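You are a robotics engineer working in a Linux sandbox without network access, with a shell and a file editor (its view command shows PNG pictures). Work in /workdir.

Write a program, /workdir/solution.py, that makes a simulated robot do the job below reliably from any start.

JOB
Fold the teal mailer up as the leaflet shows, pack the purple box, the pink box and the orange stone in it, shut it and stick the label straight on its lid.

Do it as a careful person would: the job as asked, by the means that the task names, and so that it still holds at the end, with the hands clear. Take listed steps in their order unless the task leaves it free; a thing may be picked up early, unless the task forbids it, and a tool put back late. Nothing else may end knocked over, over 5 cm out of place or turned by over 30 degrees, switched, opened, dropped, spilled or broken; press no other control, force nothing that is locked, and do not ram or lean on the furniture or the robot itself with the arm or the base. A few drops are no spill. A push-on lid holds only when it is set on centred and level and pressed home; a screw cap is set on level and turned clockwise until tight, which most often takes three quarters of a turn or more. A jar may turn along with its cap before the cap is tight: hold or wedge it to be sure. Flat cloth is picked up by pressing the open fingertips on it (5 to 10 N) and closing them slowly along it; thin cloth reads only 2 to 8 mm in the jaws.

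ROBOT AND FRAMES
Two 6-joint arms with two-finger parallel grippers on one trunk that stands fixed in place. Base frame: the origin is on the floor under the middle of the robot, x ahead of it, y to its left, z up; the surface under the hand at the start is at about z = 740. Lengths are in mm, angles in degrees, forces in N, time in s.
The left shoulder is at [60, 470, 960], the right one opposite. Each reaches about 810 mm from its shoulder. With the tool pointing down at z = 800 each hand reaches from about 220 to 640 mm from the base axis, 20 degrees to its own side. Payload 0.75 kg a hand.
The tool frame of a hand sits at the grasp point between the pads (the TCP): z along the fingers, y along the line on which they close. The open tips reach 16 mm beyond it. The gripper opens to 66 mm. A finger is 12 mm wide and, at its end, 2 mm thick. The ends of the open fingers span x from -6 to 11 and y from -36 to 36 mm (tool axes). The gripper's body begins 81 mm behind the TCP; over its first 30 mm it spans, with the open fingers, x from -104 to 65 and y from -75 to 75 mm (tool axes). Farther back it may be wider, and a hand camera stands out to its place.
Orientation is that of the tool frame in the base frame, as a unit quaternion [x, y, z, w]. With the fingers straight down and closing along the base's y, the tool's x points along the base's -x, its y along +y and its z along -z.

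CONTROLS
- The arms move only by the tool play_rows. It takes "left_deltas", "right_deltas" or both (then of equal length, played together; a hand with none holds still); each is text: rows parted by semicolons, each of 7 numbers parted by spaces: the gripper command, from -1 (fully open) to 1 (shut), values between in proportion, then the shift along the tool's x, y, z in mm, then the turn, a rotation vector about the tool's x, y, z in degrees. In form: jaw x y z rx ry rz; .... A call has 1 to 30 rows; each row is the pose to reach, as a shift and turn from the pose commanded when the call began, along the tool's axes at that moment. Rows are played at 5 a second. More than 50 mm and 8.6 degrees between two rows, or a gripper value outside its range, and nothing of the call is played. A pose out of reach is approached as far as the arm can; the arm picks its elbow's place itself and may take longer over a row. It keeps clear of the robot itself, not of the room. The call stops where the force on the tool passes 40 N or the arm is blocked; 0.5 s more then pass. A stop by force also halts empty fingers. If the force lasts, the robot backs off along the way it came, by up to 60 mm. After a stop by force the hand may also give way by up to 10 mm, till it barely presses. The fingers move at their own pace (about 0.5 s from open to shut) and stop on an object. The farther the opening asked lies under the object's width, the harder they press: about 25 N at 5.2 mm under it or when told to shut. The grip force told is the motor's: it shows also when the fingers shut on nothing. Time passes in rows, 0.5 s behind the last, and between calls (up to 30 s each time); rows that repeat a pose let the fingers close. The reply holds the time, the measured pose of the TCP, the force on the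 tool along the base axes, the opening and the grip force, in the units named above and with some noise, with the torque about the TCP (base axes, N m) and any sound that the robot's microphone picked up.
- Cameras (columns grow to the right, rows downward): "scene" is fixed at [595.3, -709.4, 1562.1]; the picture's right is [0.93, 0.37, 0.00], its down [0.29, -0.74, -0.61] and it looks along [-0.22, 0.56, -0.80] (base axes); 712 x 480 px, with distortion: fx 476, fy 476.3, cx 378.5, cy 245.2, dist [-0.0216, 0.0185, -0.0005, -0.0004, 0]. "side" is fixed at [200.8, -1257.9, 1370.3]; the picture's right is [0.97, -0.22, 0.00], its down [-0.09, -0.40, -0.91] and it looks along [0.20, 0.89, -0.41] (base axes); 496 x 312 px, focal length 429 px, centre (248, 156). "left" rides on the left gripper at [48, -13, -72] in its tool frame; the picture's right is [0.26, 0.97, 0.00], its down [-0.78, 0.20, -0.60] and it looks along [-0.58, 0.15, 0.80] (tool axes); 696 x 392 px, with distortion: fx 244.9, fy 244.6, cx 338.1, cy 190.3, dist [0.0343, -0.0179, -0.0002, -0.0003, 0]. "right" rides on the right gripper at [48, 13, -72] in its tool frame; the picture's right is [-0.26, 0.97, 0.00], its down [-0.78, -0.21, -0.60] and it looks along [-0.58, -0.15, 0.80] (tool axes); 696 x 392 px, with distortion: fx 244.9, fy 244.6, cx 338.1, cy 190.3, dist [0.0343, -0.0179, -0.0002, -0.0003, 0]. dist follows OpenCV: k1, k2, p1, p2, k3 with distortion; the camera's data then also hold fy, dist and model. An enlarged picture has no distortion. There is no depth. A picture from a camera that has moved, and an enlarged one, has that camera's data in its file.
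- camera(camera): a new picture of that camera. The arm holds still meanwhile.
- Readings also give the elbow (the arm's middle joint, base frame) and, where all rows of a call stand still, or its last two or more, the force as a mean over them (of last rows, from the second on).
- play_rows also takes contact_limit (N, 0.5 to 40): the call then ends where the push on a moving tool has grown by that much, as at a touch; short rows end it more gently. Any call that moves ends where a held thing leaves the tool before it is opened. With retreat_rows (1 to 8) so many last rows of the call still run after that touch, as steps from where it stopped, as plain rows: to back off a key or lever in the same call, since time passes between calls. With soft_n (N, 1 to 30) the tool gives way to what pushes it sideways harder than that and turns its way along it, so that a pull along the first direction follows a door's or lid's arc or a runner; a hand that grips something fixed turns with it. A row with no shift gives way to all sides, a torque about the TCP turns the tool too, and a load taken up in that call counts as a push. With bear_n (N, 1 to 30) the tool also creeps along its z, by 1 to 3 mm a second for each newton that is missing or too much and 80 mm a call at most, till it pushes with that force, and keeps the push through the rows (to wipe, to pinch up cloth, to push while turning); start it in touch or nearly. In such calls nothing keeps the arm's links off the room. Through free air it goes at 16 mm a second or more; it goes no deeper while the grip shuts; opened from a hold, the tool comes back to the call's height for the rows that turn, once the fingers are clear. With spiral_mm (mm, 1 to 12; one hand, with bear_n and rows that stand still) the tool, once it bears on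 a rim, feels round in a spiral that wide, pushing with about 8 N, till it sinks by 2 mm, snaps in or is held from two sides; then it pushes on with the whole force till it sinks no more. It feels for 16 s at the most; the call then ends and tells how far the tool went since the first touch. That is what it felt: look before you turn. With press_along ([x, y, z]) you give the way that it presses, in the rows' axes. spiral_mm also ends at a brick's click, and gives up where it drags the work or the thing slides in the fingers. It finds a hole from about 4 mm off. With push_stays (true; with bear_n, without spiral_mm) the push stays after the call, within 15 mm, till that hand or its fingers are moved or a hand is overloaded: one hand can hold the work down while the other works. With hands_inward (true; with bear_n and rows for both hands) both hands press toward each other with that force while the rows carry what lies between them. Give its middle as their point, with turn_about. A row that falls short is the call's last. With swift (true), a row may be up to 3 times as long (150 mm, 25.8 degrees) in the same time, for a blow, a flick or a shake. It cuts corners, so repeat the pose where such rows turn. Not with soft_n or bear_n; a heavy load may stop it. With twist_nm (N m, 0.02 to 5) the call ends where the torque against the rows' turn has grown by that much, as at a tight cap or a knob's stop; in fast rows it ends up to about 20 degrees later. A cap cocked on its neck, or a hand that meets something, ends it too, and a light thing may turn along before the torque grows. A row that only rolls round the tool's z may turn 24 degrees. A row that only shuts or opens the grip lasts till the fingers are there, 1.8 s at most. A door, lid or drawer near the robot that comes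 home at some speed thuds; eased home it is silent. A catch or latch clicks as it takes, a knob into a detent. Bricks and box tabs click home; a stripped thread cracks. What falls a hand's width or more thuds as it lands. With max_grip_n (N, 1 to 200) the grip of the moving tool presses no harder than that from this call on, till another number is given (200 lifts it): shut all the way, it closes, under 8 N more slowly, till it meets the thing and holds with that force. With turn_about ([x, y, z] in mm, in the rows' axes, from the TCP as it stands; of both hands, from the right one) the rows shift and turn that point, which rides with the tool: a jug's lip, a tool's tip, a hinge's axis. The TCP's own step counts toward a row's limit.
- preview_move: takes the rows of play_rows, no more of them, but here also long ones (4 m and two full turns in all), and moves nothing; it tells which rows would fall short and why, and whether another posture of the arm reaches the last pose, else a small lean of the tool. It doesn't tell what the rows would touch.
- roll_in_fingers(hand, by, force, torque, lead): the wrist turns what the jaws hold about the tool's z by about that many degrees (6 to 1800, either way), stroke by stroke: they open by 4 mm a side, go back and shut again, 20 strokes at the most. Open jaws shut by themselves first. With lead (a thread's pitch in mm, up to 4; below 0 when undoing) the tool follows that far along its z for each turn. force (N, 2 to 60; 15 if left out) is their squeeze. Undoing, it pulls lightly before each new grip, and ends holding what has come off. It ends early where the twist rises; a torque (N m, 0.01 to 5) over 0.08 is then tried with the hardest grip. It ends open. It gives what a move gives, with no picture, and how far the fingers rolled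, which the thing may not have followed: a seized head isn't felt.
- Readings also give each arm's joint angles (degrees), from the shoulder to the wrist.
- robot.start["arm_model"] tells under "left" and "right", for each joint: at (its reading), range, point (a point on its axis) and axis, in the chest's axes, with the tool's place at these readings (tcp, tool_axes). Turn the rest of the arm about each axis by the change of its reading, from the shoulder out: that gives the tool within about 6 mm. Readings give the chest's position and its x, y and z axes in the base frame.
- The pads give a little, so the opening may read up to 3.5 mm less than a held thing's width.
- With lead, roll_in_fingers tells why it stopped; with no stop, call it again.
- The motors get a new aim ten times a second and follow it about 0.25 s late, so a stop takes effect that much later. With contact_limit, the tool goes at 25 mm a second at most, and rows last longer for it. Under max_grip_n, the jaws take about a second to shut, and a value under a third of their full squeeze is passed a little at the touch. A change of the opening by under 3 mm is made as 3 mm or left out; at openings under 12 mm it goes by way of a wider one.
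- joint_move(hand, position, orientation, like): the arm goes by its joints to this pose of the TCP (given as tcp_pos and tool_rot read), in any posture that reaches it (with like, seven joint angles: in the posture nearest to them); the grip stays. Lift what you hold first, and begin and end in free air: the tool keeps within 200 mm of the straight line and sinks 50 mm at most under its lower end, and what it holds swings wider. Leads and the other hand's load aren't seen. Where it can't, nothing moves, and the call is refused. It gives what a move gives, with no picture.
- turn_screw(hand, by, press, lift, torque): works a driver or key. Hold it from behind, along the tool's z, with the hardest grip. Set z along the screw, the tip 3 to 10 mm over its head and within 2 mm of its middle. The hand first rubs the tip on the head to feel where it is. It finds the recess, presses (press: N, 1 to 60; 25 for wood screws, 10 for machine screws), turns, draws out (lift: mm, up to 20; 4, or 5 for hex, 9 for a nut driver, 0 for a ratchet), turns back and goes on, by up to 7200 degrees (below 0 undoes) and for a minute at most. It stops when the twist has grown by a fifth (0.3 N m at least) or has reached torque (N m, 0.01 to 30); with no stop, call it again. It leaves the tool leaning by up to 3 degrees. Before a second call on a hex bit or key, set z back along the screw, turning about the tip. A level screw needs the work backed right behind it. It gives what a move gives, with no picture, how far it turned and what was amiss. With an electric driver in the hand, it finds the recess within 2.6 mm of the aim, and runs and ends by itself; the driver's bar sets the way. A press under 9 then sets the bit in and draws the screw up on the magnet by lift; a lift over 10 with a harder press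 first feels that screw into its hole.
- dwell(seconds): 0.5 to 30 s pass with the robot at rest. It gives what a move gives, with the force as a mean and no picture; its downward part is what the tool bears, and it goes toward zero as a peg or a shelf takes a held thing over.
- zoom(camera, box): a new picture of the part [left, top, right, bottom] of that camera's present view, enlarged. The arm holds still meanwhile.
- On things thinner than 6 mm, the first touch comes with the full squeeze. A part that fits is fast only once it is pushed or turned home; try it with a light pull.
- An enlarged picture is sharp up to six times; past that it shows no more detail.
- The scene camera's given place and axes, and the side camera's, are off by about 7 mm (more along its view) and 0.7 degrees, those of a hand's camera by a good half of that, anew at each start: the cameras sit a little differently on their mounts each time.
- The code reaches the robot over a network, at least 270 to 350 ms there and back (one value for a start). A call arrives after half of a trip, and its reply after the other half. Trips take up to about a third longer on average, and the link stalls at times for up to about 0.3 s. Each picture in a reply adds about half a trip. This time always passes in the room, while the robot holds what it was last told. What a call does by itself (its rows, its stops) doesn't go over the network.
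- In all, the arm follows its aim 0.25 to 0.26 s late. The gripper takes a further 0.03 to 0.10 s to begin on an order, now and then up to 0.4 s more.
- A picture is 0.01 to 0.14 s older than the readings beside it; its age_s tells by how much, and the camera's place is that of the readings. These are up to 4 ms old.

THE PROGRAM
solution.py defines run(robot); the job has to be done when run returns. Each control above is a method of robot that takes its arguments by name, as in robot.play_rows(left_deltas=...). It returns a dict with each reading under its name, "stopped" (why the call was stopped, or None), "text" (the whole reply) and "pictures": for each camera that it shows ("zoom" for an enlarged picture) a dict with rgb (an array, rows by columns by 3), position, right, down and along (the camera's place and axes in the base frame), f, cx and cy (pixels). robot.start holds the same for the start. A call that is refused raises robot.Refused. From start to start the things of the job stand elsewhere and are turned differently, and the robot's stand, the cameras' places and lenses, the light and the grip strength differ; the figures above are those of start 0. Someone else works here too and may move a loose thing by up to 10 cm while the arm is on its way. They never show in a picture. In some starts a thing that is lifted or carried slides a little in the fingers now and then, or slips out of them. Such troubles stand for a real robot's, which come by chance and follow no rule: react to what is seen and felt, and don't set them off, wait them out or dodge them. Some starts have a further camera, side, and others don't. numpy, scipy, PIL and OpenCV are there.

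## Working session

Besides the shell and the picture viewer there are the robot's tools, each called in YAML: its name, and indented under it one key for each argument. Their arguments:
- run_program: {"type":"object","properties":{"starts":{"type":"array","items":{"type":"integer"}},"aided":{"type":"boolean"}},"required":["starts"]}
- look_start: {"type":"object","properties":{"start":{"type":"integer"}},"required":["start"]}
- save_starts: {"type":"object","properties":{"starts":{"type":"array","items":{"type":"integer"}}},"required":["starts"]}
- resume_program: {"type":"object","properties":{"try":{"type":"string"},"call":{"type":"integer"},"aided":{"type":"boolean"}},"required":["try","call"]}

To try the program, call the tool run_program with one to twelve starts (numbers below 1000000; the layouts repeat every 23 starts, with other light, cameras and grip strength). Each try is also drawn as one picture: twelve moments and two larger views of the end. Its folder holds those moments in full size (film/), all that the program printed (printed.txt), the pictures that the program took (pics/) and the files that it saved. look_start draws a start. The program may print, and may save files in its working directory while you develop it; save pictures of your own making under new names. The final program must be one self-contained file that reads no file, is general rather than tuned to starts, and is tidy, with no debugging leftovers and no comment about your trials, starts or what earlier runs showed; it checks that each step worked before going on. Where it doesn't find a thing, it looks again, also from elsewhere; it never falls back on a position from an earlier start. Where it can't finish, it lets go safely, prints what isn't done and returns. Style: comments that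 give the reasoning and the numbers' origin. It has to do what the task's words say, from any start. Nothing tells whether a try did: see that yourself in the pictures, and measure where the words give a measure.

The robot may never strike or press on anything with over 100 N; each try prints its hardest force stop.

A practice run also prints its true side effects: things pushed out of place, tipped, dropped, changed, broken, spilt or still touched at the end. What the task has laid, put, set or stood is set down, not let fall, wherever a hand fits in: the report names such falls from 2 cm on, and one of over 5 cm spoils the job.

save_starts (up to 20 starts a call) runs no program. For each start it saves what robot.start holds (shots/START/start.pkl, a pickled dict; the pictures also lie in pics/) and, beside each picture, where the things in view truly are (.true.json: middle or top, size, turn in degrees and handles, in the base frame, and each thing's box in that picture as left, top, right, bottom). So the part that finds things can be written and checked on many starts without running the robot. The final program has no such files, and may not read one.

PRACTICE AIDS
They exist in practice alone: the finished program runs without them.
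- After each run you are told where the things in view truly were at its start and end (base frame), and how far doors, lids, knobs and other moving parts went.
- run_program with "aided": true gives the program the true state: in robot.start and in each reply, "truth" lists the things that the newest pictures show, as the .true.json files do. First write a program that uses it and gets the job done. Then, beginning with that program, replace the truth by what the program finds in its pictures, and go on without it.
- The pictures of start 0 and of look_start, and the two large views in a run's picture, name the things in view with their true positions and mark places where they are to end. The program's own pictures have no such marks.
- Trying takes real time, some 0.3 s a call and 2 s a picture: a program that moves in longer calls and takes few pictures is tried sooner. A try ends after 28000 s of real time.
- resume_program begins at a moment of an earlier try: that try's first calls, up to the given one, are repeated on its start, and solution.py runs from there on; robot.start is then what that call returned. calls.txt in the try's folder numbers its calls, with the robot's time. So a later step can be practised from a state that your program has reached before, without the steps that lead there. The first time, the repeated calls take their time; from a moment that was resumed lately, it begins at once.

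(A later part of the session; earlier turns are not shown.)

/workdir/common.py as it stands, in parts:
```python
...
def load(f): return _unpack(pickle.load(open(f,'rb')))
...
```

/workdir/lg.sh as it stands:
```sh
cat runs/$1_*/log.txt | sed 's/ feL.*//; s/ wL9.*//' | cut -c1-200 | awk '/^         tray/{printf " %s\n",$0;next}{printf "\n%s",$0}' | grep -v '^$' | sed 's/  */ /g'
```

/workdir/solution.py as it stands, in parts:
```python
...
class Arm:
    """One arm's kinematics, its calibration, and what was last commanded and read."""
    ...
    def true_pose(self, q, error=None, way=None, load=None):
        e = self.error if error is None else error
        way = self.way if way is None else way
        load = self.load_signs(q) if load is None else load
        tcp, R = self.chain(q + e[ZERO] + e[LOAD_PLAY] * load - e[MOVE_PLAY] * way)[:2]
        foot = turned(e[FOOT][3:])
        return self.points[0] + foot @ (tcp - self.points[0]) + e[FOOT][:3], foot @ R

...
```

run_program:
  starts: [142,119,96,73,137,114]
  aided: true

```text
start 142: the program ran to its end; ended at 223 s after 77 calls; force stops 0; side effects: none; picture: runs/174_start142/film.png
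truly, at the start (base frame, mm): teal mailer middle [301.0, -17.0, 741.0], turned -107.0 degrees; purple box middle [244.0, 231.0, 748.0], turned 1.0 degrees; teal mailer inside top [305.0, -19.0, 743.0], turned -107.0 degrees; pink box middle [230.0, -417.0, 748.0], turned 86.0 degrees; orange stone middle [429.0, -262.0, 749.0], turned 146.0 degrees; label middle [331.0, -420.0, 815.0], turned -68.0 degrees; teal mailer front wall middle [224.0, 6.0, 741.0], turned to -0.0 degrees (shut 90.0, open 0.0); teal mailer back wall middle [380.0, -41.0, 741.0], turned to -0.0 degrees (shut 90.0, open 0.0); teal mailer right outer wall middle [266.0, -135.0, 741.0], turned to -0.0 degrees (shut 90.0, open 0.0); teal mailer right front ear middle [192.0, -102.0, 741.0], turned to -0.0 degrees (shut 90.0, open 0.0); teal mailer left outer wall middle [337.0, 100.0, 741.0], turned to -0.0 degrees (shut 90.0, open 0.0); teal mailer right back ear middle [345.0, -149.0, 741.0], turned to 0.0 degrees (shut 90.0, open 0.0); teal mailer left front ear middle [258.0, 114.0, 741.0], turned to -0.0 degrees (shut 90.0, open 0.0); teal mailer right wall top middle [256.0, -165.0, 741.0], turned to 0.0 degrees (shut 90.0, open 0.0); teal mailer left back ear middle [411.0, 67.0, 741.0], turned to 0.0 degrees (shut 90.0, open 0.0); teal mailer left wall top middle [347.0, 131.0, 741.0], turned to 0.0 degrees (shut 90.0, open 0.0)
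truly, at the end (base frame, mm): teal mailer middle [301.0, -17.0, 741.0], turned -107.0 degrees; purple box middle [244.0, 231.0, 748.0], turned 1.0 degrees; teal mailer inside top [305.0, -19.0, 743.0], turned -107.0 degrees; pink box middle [376.0, -533.0, 748.0], turned 0.0 degrees; orange stone middle [429.0, -262.0, 749.0], turned 146.0 degrees; label middle [331.0, -414.0, 815.0], turned -72.0 degrees; label feeder middle [366.0, -403.0, 777.0], turned -72.0 degrees; mailer leaflet middle [601.0, -383.0, 873.0], turned -89.0 degrees; teal mailer left inner wall middle [356.0, 161.0, 741.0], turned to 0.0 degrees (shut 90.0, open 0.0); teal mailer right inner wall middle [247.0, -196.0, 741.0], turned to 0.0 degrees (shut 90.0, open 0.0); teal mailer left wall top middle [347.0, 131.0, 741.0], turned to 0.0 degrees (shut 90.0, open 0.0); teal mailer right lid wing middle [426.0, -164.0, 741.0], turned to 0.0 degrees (shut 90.0, open 0.0); teal mailer left front ear middle [258.0, 114.0, 741.0], turned to -0.0 degrees (shut 90.0, open 0.0); teal mailer right back ear middle [345.0, -149.0, 741.0], turned to 0.0 degrees (shut 90.0, open 0.0); teal mailer right wall top middle [256.0, -165.0, 741.0], turned to 0.0 degrees (shut 90.0, open 0.0); teal mailer left outer wall middle [337.0, 100.0, 741.0], turned to -0.0 degrees (shut 90.0, open 0.0)
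truly, parts that move: teal mailer front wall turns from 90 (shut) to 0 (open) degrees: -0 at the start, -0 to -0 on the way, -0 at the end; teal mailer back wall turns from 90 (shut) to 0 (open) degrees: -0 at the start, -0 to -0 on the way, -0 at the end; teal mailer right outer wall turns from 90 (shut) to 0 (open) degrees: -0 at the start, -0 to -0 on the way, -0 at the end; teal mailer right front ear turns from 90 (shut) to 0 (open) degrees: -0 at the start, -0 to -0 on the way, -0 at the end; teal mailer left outer wall turns from 90 (shut) to 0 (open) degrees: -0 at the start, -0 to -0 on the way, -0 at the end; teal mailer right back ear turns from 90 (shut) to 0 (open) degrees: 0 at the start, 0 to 0 on the way, 0 at the end; teal mailer left front ear turns from 90 (shut) to 0 (open) degrees: -0 at the start, -0 to -0 on the way, -0 at the end; teal mailer right wall top turns from 90 (shut) to 0 (open) degrees: 0 at the start, 0 to 0 on the way, 0 at the end

start 119: the program ran to its end; ended at 224 s after 79 calls; force stops 0; side effects: none; picture: runs/174_start119/film.png
truly, at the start (base frame, mm): teal mailer middle [301.0, -17.0, 741.0], turned -107.0 degrees; purple box middle [244.0, 231.0, 748.0], turned 1.0 degrees; teal mailer inside top [305.0, -18.0, 743.0], turned -107.0 degrees; pink box middle [230.0, -417.0, 748.0], turned 86.0 degrees; orange stone middle [429.0, -262.0, 749.0], turned 146.0 degrees; label middle [331.0, -420.0, 815.0], turned -68.0 degrees; teal mailer front wall middle [224.0, 6.0, 741.0], turned to -0.0 degrees (shut 90.0, open 0.0); teal mailer back wall middle [380.0, -41.0, 741.0], turned to -0.0 degrees (shut 90.0, open 0.0); teal mailer right outer wall middle [266.0, -134.0, 741.0],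 turned to -0.0 degrees (shut 90.0, open 0.0); teal mailer right front ear middle [192.0, -102.0, 741.0], turned to -0.0 degrees (shut 90.0, open 0.0); teal mailer left outer wall middle [337.0, 100.0, 741.0], turned to -0.0 degrees (shut 90.0, open 0.0); teal mailer right back ear middle [345.0, -149.0, 741.0], turned to 0.0 degrees (shut 90.0, open 0.0); teal mailer left front ear middle [258.0, 114.0, 741.0], turned to -0.0 degrees (shut 90.0, open 0.0); teal mailer right wall top middle [256.0, -165.0, 741.0], turned to 0.0 degrees (shut 90.0, open 0.0); teal mailer left back ear middle [411.0, 67.0, 741.0], turned to 0.0 degrees (shut 90.0, open 0.0); teal mailer left wall top middle [347.0, 131.0, 741.0], turned to 0.0 degrees (shut 90.0, open 0.0)
truly, at the end (base frame, mm): teal mailer middle [301.0, -17.0, 741.0], turned -107.0 degrees; purple box middle [244.0, 231.0, 748.0], turned 1.0 degrees; teal mailer inside top [305.0, -18.0, 743.0], turned -107.0 degrees; pink box middle [420.0, -538.0, 748.0], turned 0.0 degrees; orange stone middle [429.0, -262.0, 749.0], turned 146.0 degrees; label middle [331.0, -416.0, 815.0], turned -71.0 degrees; label feeder middle [366.0, -404.0, 777.0], turned -71.0 degrees; mailer leaflet middle [601.0, -383.0, 873.0], turned -89.0 degrees; teal mailer left inner wall middle [356.0, 161.0, 741.0], turned to 0.0 degrees (shut 90.0, open 0.0); teal mailer left wall top middle [347.0, 131.0, 741.0], turned to 0.0 degrees (shut 90.0, open 0.0); teal mailer right lid wing middle [426.0, -163.0, 741.0], turned to 0.0 degrees (shut 90.0, open 0.0); teal mailer left front ear middle [258.0, 114.0, 741.0], turned to -0.0 degrees (shut 90.0, open 0.0); teal mailer right inner wall middle [247.0, -196.0, 741.0], turned to 0.0 degrees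 (shut 90.0, open 0.0); teal mailer left outer wall middle [337.0, 100.0, 741.0], turned to -0.0 degrees (shut 90.0, open 0.0); teal mailer right back ear middle [345.0, -149.0, 741.0], turned to 0.0 degrees (shut 90.0, open 0.0); teal mailer right wall top middle [256.0, -165.0, 741.0], turned to 0.0 degrees (shut 90.0, open 0.0)
truly, parts that move: teal mailer front wall turns from 90 (shut) to 0 (open) degrees: -0 at the start, -0 to -0 on the way, -0 at the end; teal mailer back wall turns from 90 (shut) to 0 (open) degrees: -0 at the start, -0 to -0 on the way, -0 at the end; teal mailer right outer wall turns from 90 (shut) to 0 (open) degrees: -0 at the start, -0 to -0 on the way, -0 at the end; teal mailer right front ear turns from 90 (shut) to 0 (open) degrees: -0 at the start, -0 to -0 on the way, -0 at the end; teal mailer left outer wall turns from 90 (shut) to 0 (open) degrees: -0 at the start, -0 to -0 on the way, -0 at the end; teal mailer right back ear turns from 90 (shut) to 0 (open) degrees: 0 at the start, 0 to 0 on the way, 0 at the end; teal mailer left front ear turns from 90 (shut) to 0 (open) degrees: -0 at the start, -0 to -0 on the way, -0 at the end; teal mailer right wall top turns from 90 (shut) to 0 (open) degrees: 0 at the start, 0 to 0 on the way, 0 at the end

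start 96: the program ran to its end; ended at 228 s after 83 calls; force stops 0; side effects: none; picture: runs/174_start96/film.png
truly, at the start (base frame, mm): teal mailer middle [301.0, -17.0, 741.0], turned -107.0 degrees; purple box middle [244.0, 231.0, 748.0], turned 1.0 degrees; teal mailer inside top [305.0, -18.0, 743.0], turned -107.0 degrees; pink box middle [230.0, -417.0, 748.0], turned 86.0 degrees; orange stone middle [429.0, -262.0, 749.0], turned 146.0 degrees; label middle [331.0, -420.0, 815.0], turned -68.0 degrees; teal mailer front wall middle [224.0, 6.0, 741.0], turned to -0.0 degrees (shut 90.0, open 0.0); label feeder middle [365.0, -406.0, 777.0], turned -68.0 degrees; teal mailer back wall middle [380.0, -41.0, 741.0], turned to -0.0 degrees (shut 90.0, open 0.0); teal mailer left outer wall middle [337.0, 100.0, 741.0], turned to -0.0 degrees (shut 90.0, open 0.0); teal mailer right outer wall middle [266.0, -134.0, 741.0], turned to -0.0 degrees (shut 90.0, open 0.0); teal mailer left front ear middle [258.0, 114.0, 741.0], turned to -0.0 degrees (shut 90.0, open 0.0); teal mailer right front ear middle [192.0, -102.0, 741.0], turned to -0.0 degrees (shut 90.0, open 0.0); teal mailer left back ear middle [411.0, 67.0, 741.0], turned to 0.0 degrees (shut 90.0, open 0.0); teal mailer right back ear middle [345.0, -149.0, 741.0], turned to 0.0 degrees (shut 90.0, open 0.0); teal mailer left wall top middle [347.0, 131.0, 741.0], turned to 0.0 degrees (shut 90.0, open 0.0)
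truly, at the end (base frame, mm): teal mailer middle [301.0, -17.0, 741.0], turned -107.0 degrees; purple box middle [244.0, 231.0, 748.0], turned 1.0 degrees; teal mailer inside top [305.0, -18.0, 743.0], turned -107.0 degrees; pink box middle [195.0, -365.0, 748.0], turned 85.0 degrees; orange stone middle [429.0, -262.0, 749.0], turned 146.0 degrees; label middle [331.0, -417.0, 815.0], turned -70.0 degrees; label feeder middle [366.0, -404.0, 777.0], turned -70.0 degrees; teal mailer right inner wall middle [247.0, -196.0, 741.0], turned to 0.0 degrees (shut 90.0, open 0.0); mailer leaflet middle [601.0, -383.0, 873.0], turned -89.0 degrees; teal mailer right wall top middle [256.0, -165.0, 741.0], turned to 0.0 degrees (shut 90.0, open 0.0); teal mailer left inner wall middle [356.0, 161.0, 741.0], turned to 0.0 degrees (shut 90.0, open 0.0); teal mailer right back ear middle [345.0, -149.0, 741.0], turned to 0.0 degrees (shut 90.0, open 0.0); teal mailer right outer wall middle [266.0, -134.0, 741.0], turned to -0.0 degrees (shut 90.0, open 0.0); teal mailer right lid wing middle [426.0, -163.0, 741.0], turned to 0.0 degrees (shut 90.0, open 0.0); teal mailer left wall top middle [347.0, 131.0, 741.0], turned to 0.0 degrees (shut 90.0, open 0.0); teal mailer left front ear middle [258.0, 114.0, 741.0], turned to -0.0 degrees (shut 90.0, open 0.0)
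truly, parts that move: teal mailer front wall turns from 90 (shut) to 0 (open) degrees: -0 at the start, -0 to -0 on the way, -0 at the end; teal mailer back wall turns from 90 (shut) to 0 (open) degrees: -0 at the start, -0 to -0 on the way, -0 at the end; teal mailer left outer wall turns from 90 (shut) to 0 (open) degrees: -0 at the start, -0 to -0 on the way, -0 at the end; teal mailer right outer wall turns from 90 (shut) to 0 (open) degrees: -0 at the start, -0 to -0 on the way, -0 at the end; teal mailer left front ear turns from 90 (shut) to 0 (open) degrees: -0 at the start, -0 to -0 on the way, -0 at the end; teal mailer right front ear turns from 90 (shut) to 0 (open) degrees: -0 at the start, -0 to -0 on the way, -0 at the end; teal mailer left back ear turns from 90 (shut) to 0 (open) degrees: 0 at the start, 0 to 0 on the way, 0 at the end; teal mailer right back ear turns from 90 (shut) to 0 (open) degrees: 0 at the start, 0 to 0 on the way, 0 at the end

start 73: the program ran to its end; ended at 230 s after 79 calls; force stops 0; side effects: none; picture: runs/174_start73/film.png
truly, at the start (base frame, mm): teal mailer middle [301.0, -17.0, 741.0], turned -107.0 degrees; purple box middle [244.0, 231.0, 748.0], turned 1.0 degrees; teal mailer inside top [305.0, -19.0, 743.0], turned -107.0 degrees; pink box middle [230.0, -417.0, 748.0], turned 86.0 degrees; orange stone middle [429.0, -262.0, 749.0], turned 146.0 degrees; label middle [331.0, -420.0, 815.0], turned -68.0 degrees; teal mailer front wall middle [224.0, 6.0, 741.0], turned to -0.0 degrees (shut 90.0, open 0.0); teal mailer back wall middle [380.0, -41.0, 741.0], turned to -0.0 degrees (shut 90.0, open 0.0); teal mailer right outer wall middle [266.0, -135.0, 741.0], turned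 to -0.0 degrees (shut 90.0, open 0.0); teal mailer right front ear middle [192.0, -102.0, 741.0], turned to -0.0 degrees (shut 90.0, open 0.0); teal mailer left outer wall middle [337.0, 100.0, 741.0], turned to -0.0 degrees (shut 90.0, open 0.0); teal mailer left front ear middle [258.0, 114.0, 741.0], turned to -0.0 degrees (shut 90.0, open 0.0); teal mailer right back ear middle [345.0, -149.0, 741.0], turned to 0.0 degrees (shut 90.0, open 0.0); teal mailer right wall top middle [256.0, -165.0, 741.0], turned to 0.0 degrees (shut 90.0, open 0.0); teal mailer left back ear middle [411.0, 67.0, 741.0], turned to 0.0 degrees (shut 90.0, open 0.0); teal mailer left wall top middle [347.0, 131.0, 741.0], turned to 0.0 degrees (shut 90.0, open 0.0)
truly, at the end (base frame, mm): teal mailer middle [301.0, -17.0, 741.0], turned -107.0 degrees; purple box middle [244.0, 231.0, 748.0], turned 1.0 degrees; teal mailer inside top [305.0, -19.0, 743.0], turned -107.0 degrees; pink box middle [281.0, -556.0, 748.0], turned 1.0 degrees; orange stone middle [429.0, -262.0, 749.0], turned 146.0 degrees; label middle [331.0, -417.0, 815.0], turned -70.0 degrees; label feeder middle [365.0, -404.0, 777.0], turned -70.0 degrees; mailer leaflet middle [601.0, -383.0, 873.0], turned -89.0 degrees; teal mailer left inner wall middle [356.0, 161.0, 741.0], turned to 0.0 degrees (shut 90.0, open 0.0); teal mailer right inner wall middle [247.0, -196.0, 741.0], turned to 0.0 degrees (shut 90.0, open 0.0); teal mailer left wall top middle [347.0, 131.0, 741.0], turned to 0.0 degrees (shut 90.0, open 0.0); teal mailer left front ear middle [258.0, 114.0, 741.0], turned to -0.0 degrees (shut 90.0, open 0.0); teal mailer right wall top middle [256.0, -165.0, 741.0], turned to 0.0 degrees (shut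 90.0, open 0.0); teal mailer left outer wall middle [337.0, 100.0, 741.0], turned to -0.0 degrees (shut 90.0, open 0.0); teal mailer right back ear middle [345.0, -149.0, 741.0], turned to 0.0 degrees (shut 90.0, open 0.0); teal mailer right lid wing middle [426.0, -164.0, 741.0], turned to 0.0 degrees (shut 90.0, open 0.0)
truly, parts that move: teal mailer front wall turns from 90 (shut) to 0 (open) degrees: -0 at the start, -0 to -0 on the way, -0 at the end; teal mailer back wall turns from 90 (shut) to 0 (open) degrees: -0 at the start, -0 to -0 on the way, -0 at the end; teal mailer right outer wall turns from 90 (shut) to 0 (open) degrees: -0 at the start, -0 to -0 on the way, -0 at the end; teal mailer right front ear turns from 90 (shut) to 0 (open) degrees: -0 at the start, -0 to -0 on the way, -0 at the end; teal mailer left outer wall turns from 90 (shut) to 0 (open) degrees: -0 at the start, -0 to -0 on the way, -0 at the end; teal mailer left front ear turns from 90 (shut) to 0 (open) degrees: -0 at the start, -0 to -0 on the way, -0 at the end; teal mailer right back ear turns from 90 (shut) to 0 (open) degrees: 0 at the start, 0 to 0 on the way, 0 at the end; teal mailer right wall top turns from 90 (shut) to 0 (open) degrees: 0 at the start, 0 to 0 on the way, 0 at the end

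start 137: the program ran to its end; ended at 192 s after 71 calls; force stops 0; side effects: none; picture: runs/174_start137/film.png
truly, at the start (base frame, mm): teal mailer middle [352.0, -22.0, 741.0], turned -92.0 degrees; purple box middle [481.0, 242.0, 748.0], turned -166.0 degrees; teal mailer inside top [356.0, -22.0, 743.0], turned -92.0 degrees; pink box middle [259.0, -388.0, 748.0], turned -93.0 degrees; orange stone middle [404.0, -512.0, 749.0], turned -100.0 degrees; label middle [342.0, -363.0, 815.0], turned -90.0 degrees; label feeder middle [379.0, -364.0, 777.0], turned -90.0 degrees; teal mailer back wall middle [434.0, -24.0, 741.0], turned to -0.0 degrees (shut 90.0, open 0.0); teal mailer front wall middle [271.0, -20.0, 741.0], turned to -0.0 degrees (shut 90.0, open 0.0); teal mailer left outer wall middle [355.0, 100.0, 741.0], turned to -0.0 degrees (shut 90.0, open 0.0); teal mailer left back ear middle [435.0, 89.0, 741.0], turned to 0.0 degrees (shut 90.0, open 0.0); teal mailer left front ear middle [275.0, 93.0, 741.0], turned to -0.0 degrees (shut 90.0, open 0.0); teal mailer left wall top middle [356.0, 133.0, 741.0], turned to 0.0 degrees (shut 90.0, open 0.0); teal mailer right outer wall middle [349.0, -145.0, 741.0], turned to -0.0 degrees (shut 90.0, open 0.0); teal mailer left inner wall middle [357.0, 164.0, 741.0], turned to 0.0 degrees (shut 90.0, open 0.0); teal mailer right back ear middle [429.0, -137.0, 741.0], turned to 0.0 degrees (shut 90.0, open 0.0)
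truly, at the end (base frame, mm): teal mailer middle [352.0, -22.0, 742.0], turned -92.0 degrees; purple box middle [481.0, 242.0, 748.0], turned -166.0 degrees; teal mailer inside top [356.0, -22.0, 743.0], turned -92.0 degrees; pink box middle [269.0, -509.0, 748.0], turned 179.0 degrees; orange stone middle [404.0, -512.0, 749.0], turned -100.0 degrees; label middle [343.0, -362.0, 815.0], turned -91.0 degrees; label feeder middle [380.0, -363.0, 777.0], turned -91.0 degrees; teal mailer right inner wall middle [346.0, -209.0, 742.0], turned to 0.0 degrees (shut 90.0, open 0.0); teal mailer right wall top middle [347.0, -177.0, 742.0], turned to -0.0 degrees (shut 90.0, open 0.0); teal mailer left inner wall middle [357.0, 164.0, 742.0], turned to -0.0 degrees (shut 90.0, open 0.0); teal mailer right outer wall middle [348.0, -145.0, 742.0], turned to -0.0 degrees (shut 90.0, open 0.0); teal mailer left wall top middle [356.0, 133.0, 742.0], turned to -0.0 degrees (shut 90.0, open 0.0); teal mailer right front ear middle [268.0, -133.0, 742.0], turned to 0.0 degrees (shut 90.0, open 0.0); teal mailer left outer wall middle [355.0, 100.0, 742.0], turned to 0.0 degrees (shut 90.0, open 0.0); teal mailer left front ear middle [275.0, 93.0, 742.0], turned to 0.0 degrees (shut 90.0, open 0.0); mailer leaflet middle [655.0, -336.0, 873.0], turned -91.0 degrees
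truly, parts that move: teal mailer back wall turns from 90 (shut) to 0 (open) degrees: -0 at the start, -0 to -0 on the way, -0 at the end; teal mailer front wall turns from 90 (shut) to 0 (open) degrees: -0 at the start, -0 to -0 on the way, 0 at the end; teal mailer left outer wall turns from 90 (shut) to 0 (open) degrees: -0 at the start, -0 to -0 on the way, 0 at the end; teal mailer left back ear turns from 90 (shut) to 0 (open) degrees: 0 at the start, 0 to 0 on the way, 0 at the end; teal mailer left front ear turns from 90 (shut) to 0 (open) degrees: -0 at the start, -0 to -0 on the way, 0 at the end; teal mailer left wall top turns from 90 (shut) to 0 (open) degrees: 0 at the start, 0 to 0 on the way, -0 at the end; teal mailer right outer wall turns from 90 (shut) to 0 (open) degrees: -0 at the start, -0 to -0 on the way, -0 at the end; teal mailer left inner wall turns from 90 (shut) to 0 (open) degrees: 0 at the start, 0 to 0 on the way, -0 at the end

start 114: the program ran to its end; ended at 208 s after 75 calls; force stops 0; side effects: none; picture: runs/174_start114/film.png
truly, at the start (base frame, mm): teal mailer middle [352.0, -22.0, 741.0], turned -92.0 degrees; purple box middle [481.0, 242.0, 748.0], turned -166.0 degrees; teal mailer inside top [356.0, -22.0, 743.0], turned -92.0 degrees; pink box middle [259.0, -388.0, 748.0], turned -93.0 degrees; orange stone middle [404.0, -512.0, 749.0], turned -100.0 degrees; label middle [342.0, -363.0, 815.0], turned -90.0 degrees; teal mailer front wall middle [271.0, -20.0, 741.0], turned to -0.0 degrees (shut 90.0, open 0.0); label feeder middle [379.0, -364.0, 777.0], turned -90.0 degrees; teal mailer left front ear middle [275.0, 93.0, 741.0], turned to -0.0 degrees (shut 90.0, open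 0.0); teal mailer right front ear middle [269.0, -133.0, 741.0], turned to -0.0 degrees (shut 90.0, open 0.0); teal mailer left outer wall middle [355.0, 100.0, 741.0], turned to -0.0 degrees (shut 90.0, open 0.0); teal mailer right outer wall middle [349.0, -145.0, 741.0], turned to -0.0 degrees (shut 90.0, open 0.0); teal mailer back wall middle [434.0, -24.0, 741.0], turned to -0.0 degrees (shut 90.0, open 0.0); teal mailer left wall top middle [356.0, 133.0, 741.0], turned to 0.0 degrees (shut 90.0, open 0.0); teal mailer right wall top middle [348.0, -177.0, 741.0], turned to 0.0 degrees (shut 90.0, open 0.0); teal mailer left back ear middle [435.0, 89.0, 741.0], turned to 0.0 degrees (shut 90.0, open 0.0)
truly, at the end (base frame, mm): teal mailer middle [352.0, -22.0, 741.0], turned -92.0 degrees; purple box middle [481.0, 242.0, 748.0], turned -166.0 degrees; teal mailer inside top [356.0, -22.0, 743.0], turned -92.0 degrees; pink box middle [269.0, -509.0, 748.0], turned 179.0 degrees; orange stone middle [404.0, -512.0, 749.0], turned -100.0 degrees; label middle [342.0, -363.0, 815.0], turned -90.0 degrees; label feeder middle [379.0, -364.0, 777.0], turned -90.0 degrees; teal mailer right inner wall middle [347.0, -209.0, 741.0], turned to 0.0 degrees (shut 90.0, open 0.0); teal mailer right wall top middle [348.0, -177.0, 741.0], turned to 0.0 degrees (shut 90.0, open 0.0); teal mailer left inner wall middle [357.0, 164.0, 741.0], turned to 0.0 degrees (shut 90.0, open 0.0); mailer leaflet middle [655.0, -336.0, 873.0], turned -91.0 degrees; teal mailer right outer wall middle [349.0, -145.0, 741.0], turned to -0.0 degrees (shut 90.0, open 0.0); teal mailer left wall top middle [356.0, 133.0, 741.0], turned to 0.0 degrees (shut 90.0, open 0.0); teal mailer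 right front ear middle [269.0, -133.0, 741.0], turned to -0.0 degrees (shut 90.0, open 0.0); teal mailer right back ear middle [429.0, -137.0, 741.0], turned to 0.0 degrees (shut 90.0, open 0.0); teal mailer left outer wall middle [355.0, 100.0, 741.0], turned to -0.0 degrees (shut 90.0, open 0.0)
truly, parts that move: teal mailer front wall turns from 90 (shut) to 0 (open) degrees: -0 at the start, -0 to -0 on the way, -0 at the end; teal mailer left front ear turns from 90 (shut) to 0 (open) degrees: -0 at the start, -0 to -0 on the way, -0 at the end; teal mailer right front ear turns from 90 (shut) to 0 (open) degrees: -0 at the start, -0 to -0 on the way, -0 at the end; teal mailer left outer wall turns from 90 (shut) to 0 (open) degrees: -0 at the start, -0 to -0 on the way, -0 at the end; teal mailer right outer wall turns from 90 (shut) to 0 (open) degrees: -0 at the start, -0 to -0 on the way, -0 at the end; teal mailer back wall turns from 90 (shut) to 0 (open) degrees: -0 at the start, -0 to -0 on the way, -0 at the end; teal mailer left wall top turns from 90 (shut) to 0 (open) degrees: 0 at the start, 0 to 0 on the way, 0 at the end; teal mailer right wall top turns from 90 (shut) to 0 (open) degrees: 0 at the start, 0 to 0 on the way, 0 at the end
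```

```bash
cd /workdir && cp cand_158.py solution.py; sh lg.sh 174 | grep -v "STEP\|END\|^ 2[0-9] stock\|FETCH" | cut -c1-170; python3 - <<'E'
import pickle,numpy as np,glob
import cand_169 as S
st=pickle.load(open('shots/22/start.pkl','rb')); a=S.Arm('right',st)
for f in sorted(glob.glob('runs/174_*/plays.pkl')):
    for p in pickle.load(open(f,'rb')):
        if not p['free'] and len(p['path'])>25:
            a.error=p['error']; t,R=a.true_pose(p['path'][9],way=np.zeros(6)); print(f[5:17],p['n'],(t+R@S.TIP).round(),'z',R[:,2].round(2),'x',R[:,0].round(2),len(p['path']))
E
```

```text
 51 stock (352,-20,-91) e(-0.3,1.5,0.6) [ 186. -592. 800. 356.] [] oran[ 1. -4.] pink[ 0. -4.] purp[1. 6.] labe[ 3. -2.] leaf[ 648. -339.]
cost inf
 53 rec pink box 5 (array([ 4.3, -1.1, 0. ]), np.float64(-1.0))
 53 shove pink box
 55 shove5 r A [385.5 -79.1 78.4] B [385.5 -79.1 78.4] lag [1.9 1.1 0.8] F [ 0. -1. -4.] o 0.0 19.7
 57 rec pink box 5 (array([ 2.7, -0.6, 0. ]), np.float64(0.5))
 57 shove pink box
 59 shove5 r A [347.8 -75.6 77.8] B [347.8 -75.6 77.8] lag [0.8 2.4 0.2] F [-0. -0. -4.] o 0.0 20.0
 61 rec pink box 6 (array([2.5, 0.1, 0. ]), np.float64(0.5))
 61 shift pink box [ 273. -317.] -> [ 271. -512.]
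 63 rec pink box 4 (array([0.5, 1.4, 0. ]), np.float64(-1.0))
 71 slid pink box -3.2 slant 30 o 39.0
 51 stock (301,-19,-107) e(-0.5,-1.7,-0.0) [ 162. -595. 800. 349.] [] oran[-4. -3.] pink[-5. -4.] purp[-1. 1.] labe[-2. -4.] leaf[ 596. -385.]
cost inf
 53 rec pink box 7 (array([-0.1, -2.3, 0. ]), np.float64(-1.0))
 53 shove pink box
 56 shove5 r A [358. 40.4 76.8] B [358. 40.4 76.8] lag [0.2 0.4 0.2] F [ 0. -0. -4.] o 0.0 15.6
 58 rec pink box 12 (array([ 1. , -3.4, 0. ]), np.float64(0.0))
 58 shove pink box
 60 shove5 r A [329.8 30.9 77.1] B [329.8 30.9 77.1] lag [-0.5 0.5 -0.7] F [-0. -1. -3.] o 0.0 16.7
 62 rec pink box 1 (array([-0.1, -2.6, 0. ]), np.float64(0.0))
 62 shove pink box
 64 shove5 r A [285.5 25.9 76.8] B [270. 22.7 76.7] lag [ 0.3 -0.4 0.5] F [ 1. -0. -3.] o 15.8 0.1
 66 rec pink box 6 (array([ 0.3, -2.7, 0. ]), np.float64(0.0))
 66 shift pink box [ 281. -295.] -> [ 422. -540.]
 68 rec pink box 2 (array([ 0.4, -0.7, 0. ]), np.float64(0.0))
 76 slid pink box 2.0 slant 0 o 38.9
 51 stock (351,-22,-91) e(-1.5,0.4,0.6) [ 186. -594. 800. 354.] [] oran[ 0. -4.] pink[-2. -4.] purp[-0. 4.] labe[-1. -4.] leaf[ 648. -335.]
cost inf
 53 rec pink box 5 (array([ 2.9, -1.5, 0. ]), np.float64(-1.0))
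 53 shove pink box
 56 shove5 r A [264.5 -73.4 75. ] B [264.5 -73.4 75. ] lag [ 1.4 1.2 -0. ] F [-0. 0. -4.] o 0.0 17.8
 58 rec pink box 17 (array([ 0.7, -0.5, 0. ]), np.float64(0.5))
 58 shift pink box [ 266. -231.] -> [ 271. -514.]
 60 rec pink box 2 (array([-0.6, 0.1, 0. ]), np.float64(1.0))
 68 slid pink box 0.6 slant 0 o 38.9
 51 stock (300,-19,-107) e(-1.1,-1.8,-0.1) [ 194. -591. 800. 349.] [] oran[-2. -2.] pink[-3. -3.] purp[-3. 1.] labe[-2. -3.] leaf[ 596. -384.]
cost inf
 53 rec pink box 4 (array([-0.6, -3.1, 0. ]), np.float64(-1.0))
 53 shove pink box
 56 shove5 r A [329. 33.7 76.4] B [329. 33.7 76.4] lag [-0.1 -0.6 -0.3] F [ 0. 0. -4.] o 0.0 25.7
 58 rec pink box 16 (array([-0.9, -2.6, 0. ]), np.float64(-0.5))
 58 shove pink box
 61 shove5 r A [262.2 79.6 76.9] B [247.2 74.4 76.8] lag [-1. 0.4 0.6] F [ 0. 1. -4.] o 15.9 0.0
 63 rec pink box 3 (array([-1.6, -3.9, 0. ]), np.float64(0.5))
 63 shift pink box [ 335. -285.] -> [ 379. -536.]
 65 rec pink box 2 (array([-0.3, -1.9, 0. ]), np.float64(0.5))
 73 slid pink box 1.3 slant 0 o 39.1
 51 stock (302,-19,-107) e(1.0,-1.5,-0.1) [ 198. -591. 800. 353.] [] oran[-0. -3.] pink[-3. -3.] purp[-1. 4.] labe[ 1. -3.] leaf[ 596. -384.]
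cost inf
 53 rec pink box 4 (array([ 0.8, -2.3, 0. ]), np.float64(-1.0))
 53 shove pink box
 56 shove5 r A [357.3 41.1 76.4] B [357.3 41.1 76.4] lag [-0.8 1. -0.2] F [-0. -1. -4.] o 0.0 18.2
 58 rec pink box 11 (array([ 0.9, -1.7, 0. ]), np.float64(0.0))
 58 shove pink box
 60 shove5 r A [330. 30. 75.3] B [330. 30. 75.3] lag [ 0.1 -0.2 -0.2] F [-0. -1. -4.] o 0.0 17.8
 62 rec pink box 5 (array([ 1.1, -1.2, 0. ]), np.float64(0.5))
 62 shove pink box
 64 shove5 r A [288. 26.4 75.6] B [272.6 22.8 75.6] lag [ 0. -0.1 -0.7] F [-1. -0. -4.] o 15.8 0.0
 66 rec pink box 6 (array([ 1.1, -2.4, 0. ]), np.float64(0.0))
 66 shift pink box [ 281. -298.] -> [ 283. -561.]
 68 rec pink box 2 (array([ 1.2, -1.1, 0. ]), np.float64(-1.0))
 76 slid pink box 1.3 slant 0 o 39.0
 52 stock (301,-17,-107) e(0.3,-0.5,-0.1) [ 178. -589. 800. 355.] [] oran[-1. -3.] pink[-3. -3.] purp[1. 4.] labe[-1. -4.] leaf[ 596. -384.]
cost inf
 54 rec pink box 6 (array([ 2. , -1.8, 0. ]), np.float64(-1.0))
 54 shove pink box
 57 shove5 r A [358.7 41.5 75.7] B [358.7 41.5 75.7] lag [ 0.7 -0.5 -0.9] F [ 1. -0. -3.] o 0.0 25.1
 59 rec pink box 67 (array([ 3.5, -2.8, 0. ]), np.float64(2.5))
 59 shove pink box
T the hands have no room at the pink box
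 TROUBLE 59 the hands have no room at the pink box ['run', 'put_aside', 'shove']
cost inf
 65 rec pink box 6 (array([ 2.2, -0.8, 0. ]), np.float64(-1.0))
 65 shove pink box
T the hands have no room at the pink box
 TROUBLE 65 the hands have no room at the pink box ['run', 'put_aside', 'shove']
cost inf
 70 rec pink box 1 (array([ 2.3, -0.2, 0. ]), np.float64(-1.0))
 70 shove pink box
T the hands have no room at the pink box
 TROUBLE 70 the hands have no room at the pink box ['run', 'put_aside', 'shove']
cost inf
 75 rec pink box 1 (array([ 2.4, -0.8, 0. ]), np.float64(-1.0))
 75 shove pink box
T the hands have no room at the pink box
 TROUBLE 75 the hands have no room at the pink box ['run', 'put_aside', 'shove']
cost inf
 80 rec pink box 0 (array([ 2.5, -0.9, 0. ]), np.float64(-1.0))
 80 shove pink box
T the hands have no room at the pink box
 TROUBLE 80 the hands have no room at the pink box ['run', 'put_aside', 'shove']
174_start114 55 [ 260. -442.  748.] z [ 0.02  0.26 -0.97] x [-1.    0.07 -0.  ] 29
174_start114 59 [ 262. -405.  748.] z [ 0.02  0.26 -0.97] x [-1.   0.1 -0. ] 29
174_start119 56 [ 225. -472.  746.] z [-0.17  0.02 -0.98] x [-0.89 -0.42  0.15] 38
174_start119 60 [ 229. -383.  748.] z [-0.13 -0.25 -0.96] x [-0.9  -0.38  0.22] 29
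174_start119 64 [ 203. -288.  746.] z [-0.26  0.02 -0.97] x [-0.96  0.08  0.26] 29
174_start137 56 [ 258. -443.  745.] z [-0.  0. -1.] x [-0.9  -0.44 -0.  ] 47
174_start142 56 [ 225. -473.  747.] z [-0.17  0.02 -0.98] x [-0.89 -0.42  0.15] 42
174_start142 61 [ 198. -290.  746.] z [-0.26 -0.01 -0.97] x [-0.96 -0.04  0.26] 38
174_start73/ 56 [ 226. -472.  746.] z [-0.17  0.02 -0.98] x [-0.89 -0.42  0.15] 38
174_start73/ 60 [ 230. -383.  745.] z [-0.1   0.01 -0.99] x [-0.99  0.09  0.1 ] 29
174_start73/ 64 [ 203. -291.  746.] z [-0.26  0.02 -0.97] x [-0.96  0.06  0.26] 29
174_start96/ 57 [ 227. -472.  746.] z [-0.17  0.02 -0.98] x [-0.89 -0.42  0.15] 38
```

```bash
cd /workdir && sed -i '/^grp=/,$d' /tmp/foot3.py && cat >> /tmp/foot3.py <<'E'
grp=np.array([0,0,1,1,2,2,3,4,4])
def rep(name,model,bounds):
    def loss(p): g=model(p); return (np.maximum(0,np.where(ok,-g,g)+1)).sum()
    res=differential_evolution(loss,bounds,seed=0,tol=1e-3,maxiter=400,popsize=12); g=model(res.x)
    print(name,res.x.round(1),round(res.fun)); print(' bad',np.sort(g[~ok])[-14:].round(),'ok',np.sort(g[ok])[:14].round(),(g[ok]<0).sum(),(g[~ok]>0).sum()); return res.x
sph=lambda z,R:np.hypot(rad,Z-z)-r-R
d0=sph(840,0)
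for k in range(5):
    m=d0[:,grp==k].min(1); others=d0[:,grp!=k].min(1)
    print(k,'ok',np.sort(m[ok])[:12].round(),'bad alone',np.sort(m[~ok&(others>m+8)])[-8:].round())
rep('2 spheres+dr',lambda p:np.minimum(sph(p[0],0)-np.array(p[3:8])[grp],sph(p[1],p[2])).min(1),[(780,900),(940,1020),(0,60)]+[(70,125)]*5)
E
python3 /tmp/foot3.py
```

```text
960 167
0 ok [87. 89. 90. 90. 91. 91. 91. 92. 93. 93. 93. 93.] bad alone [ 98.  98.  99. 100. 102. 105. 107. 108.]
1 ok [88. 92. 94. 94. 94. 95. 95. 96. 96. 96. 96. 97.] bad alone []
2 ok [ 96.  99. 103. 103. 106. 106. 106. 107. 108. 109. 109. 109.] bad alone []
3 ok [ 99. 101. 103. 104. 104. 106. 109. 109. 110. 111. 111. 112.] bad alone []
4 ok [ 99. 100. 104. 105. 106. 107. 109. 111. 112. 112. 113. 113.] bad alone [ 95.  97.  98.  99.  99. 101. 102. 104.]
2 spheres+dr [835.  998.5  11.2  96.7  85.7 100.9  93.  105.4] 195
 bad [ 3.  3.  3.  3.  4.  5.  5.  5.  6.  7.  8. 10. 13. 13.] ok [-8. -5. -5. -4. -3. -3. -3. -3. -2. -2. -2. -2. -2. -1.] 21 23
```

```bash
cd /workdir && ls && diff solution.py cand_158.py && echo same && wc -l solution.py src/*.py
```

```text
L
R
S
a.txt
b.txt
build.py
cand_147.py
cand_155.py
cand_158.py
cand_169.py
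common.py
d
d_old
dev
dry.py
dryall.sh
drysum.py
ed.py
fin.py
good_136.py
lay.py
lg.sh
m.png
mont.py
off.py
pics
rooms.pkl
rooms2.pkl
runs
shots
solution.py
solution_dev.py
src
src_old1
start0
t.py
t1.py
t10.py
t11.py
t12.py
t13.py
t14.py
t15.py
t16.py
t2.py
t3.py
t30.py
t4.py
t40.py
t41.py
t42.py
t43.py
t44.py
t45.py
t5.py
t50.py
t51.py
t52.py
t53.py
t6.py
t60.py
t61.py
t62.py
t63.py
t64.py
t7.py
t8.py
t9.py
truths.pkl
x.py
x2.py
same
  2742 solution.py
   366 src/a_base.py
   383 src/b_see.py
   192 src/b_things.py
    85 src/c_cal.py
   253 src/d_shape.py
   129 src/e_survey.py
   207 src/f_goods.py
   170 src/g_carry.py
   555 src/h_fold.py
   180 src/i_lid.py
   136 src/j_label.py
    91 src/k_job.py
   207 src/z_dev.py
  5696 total
```

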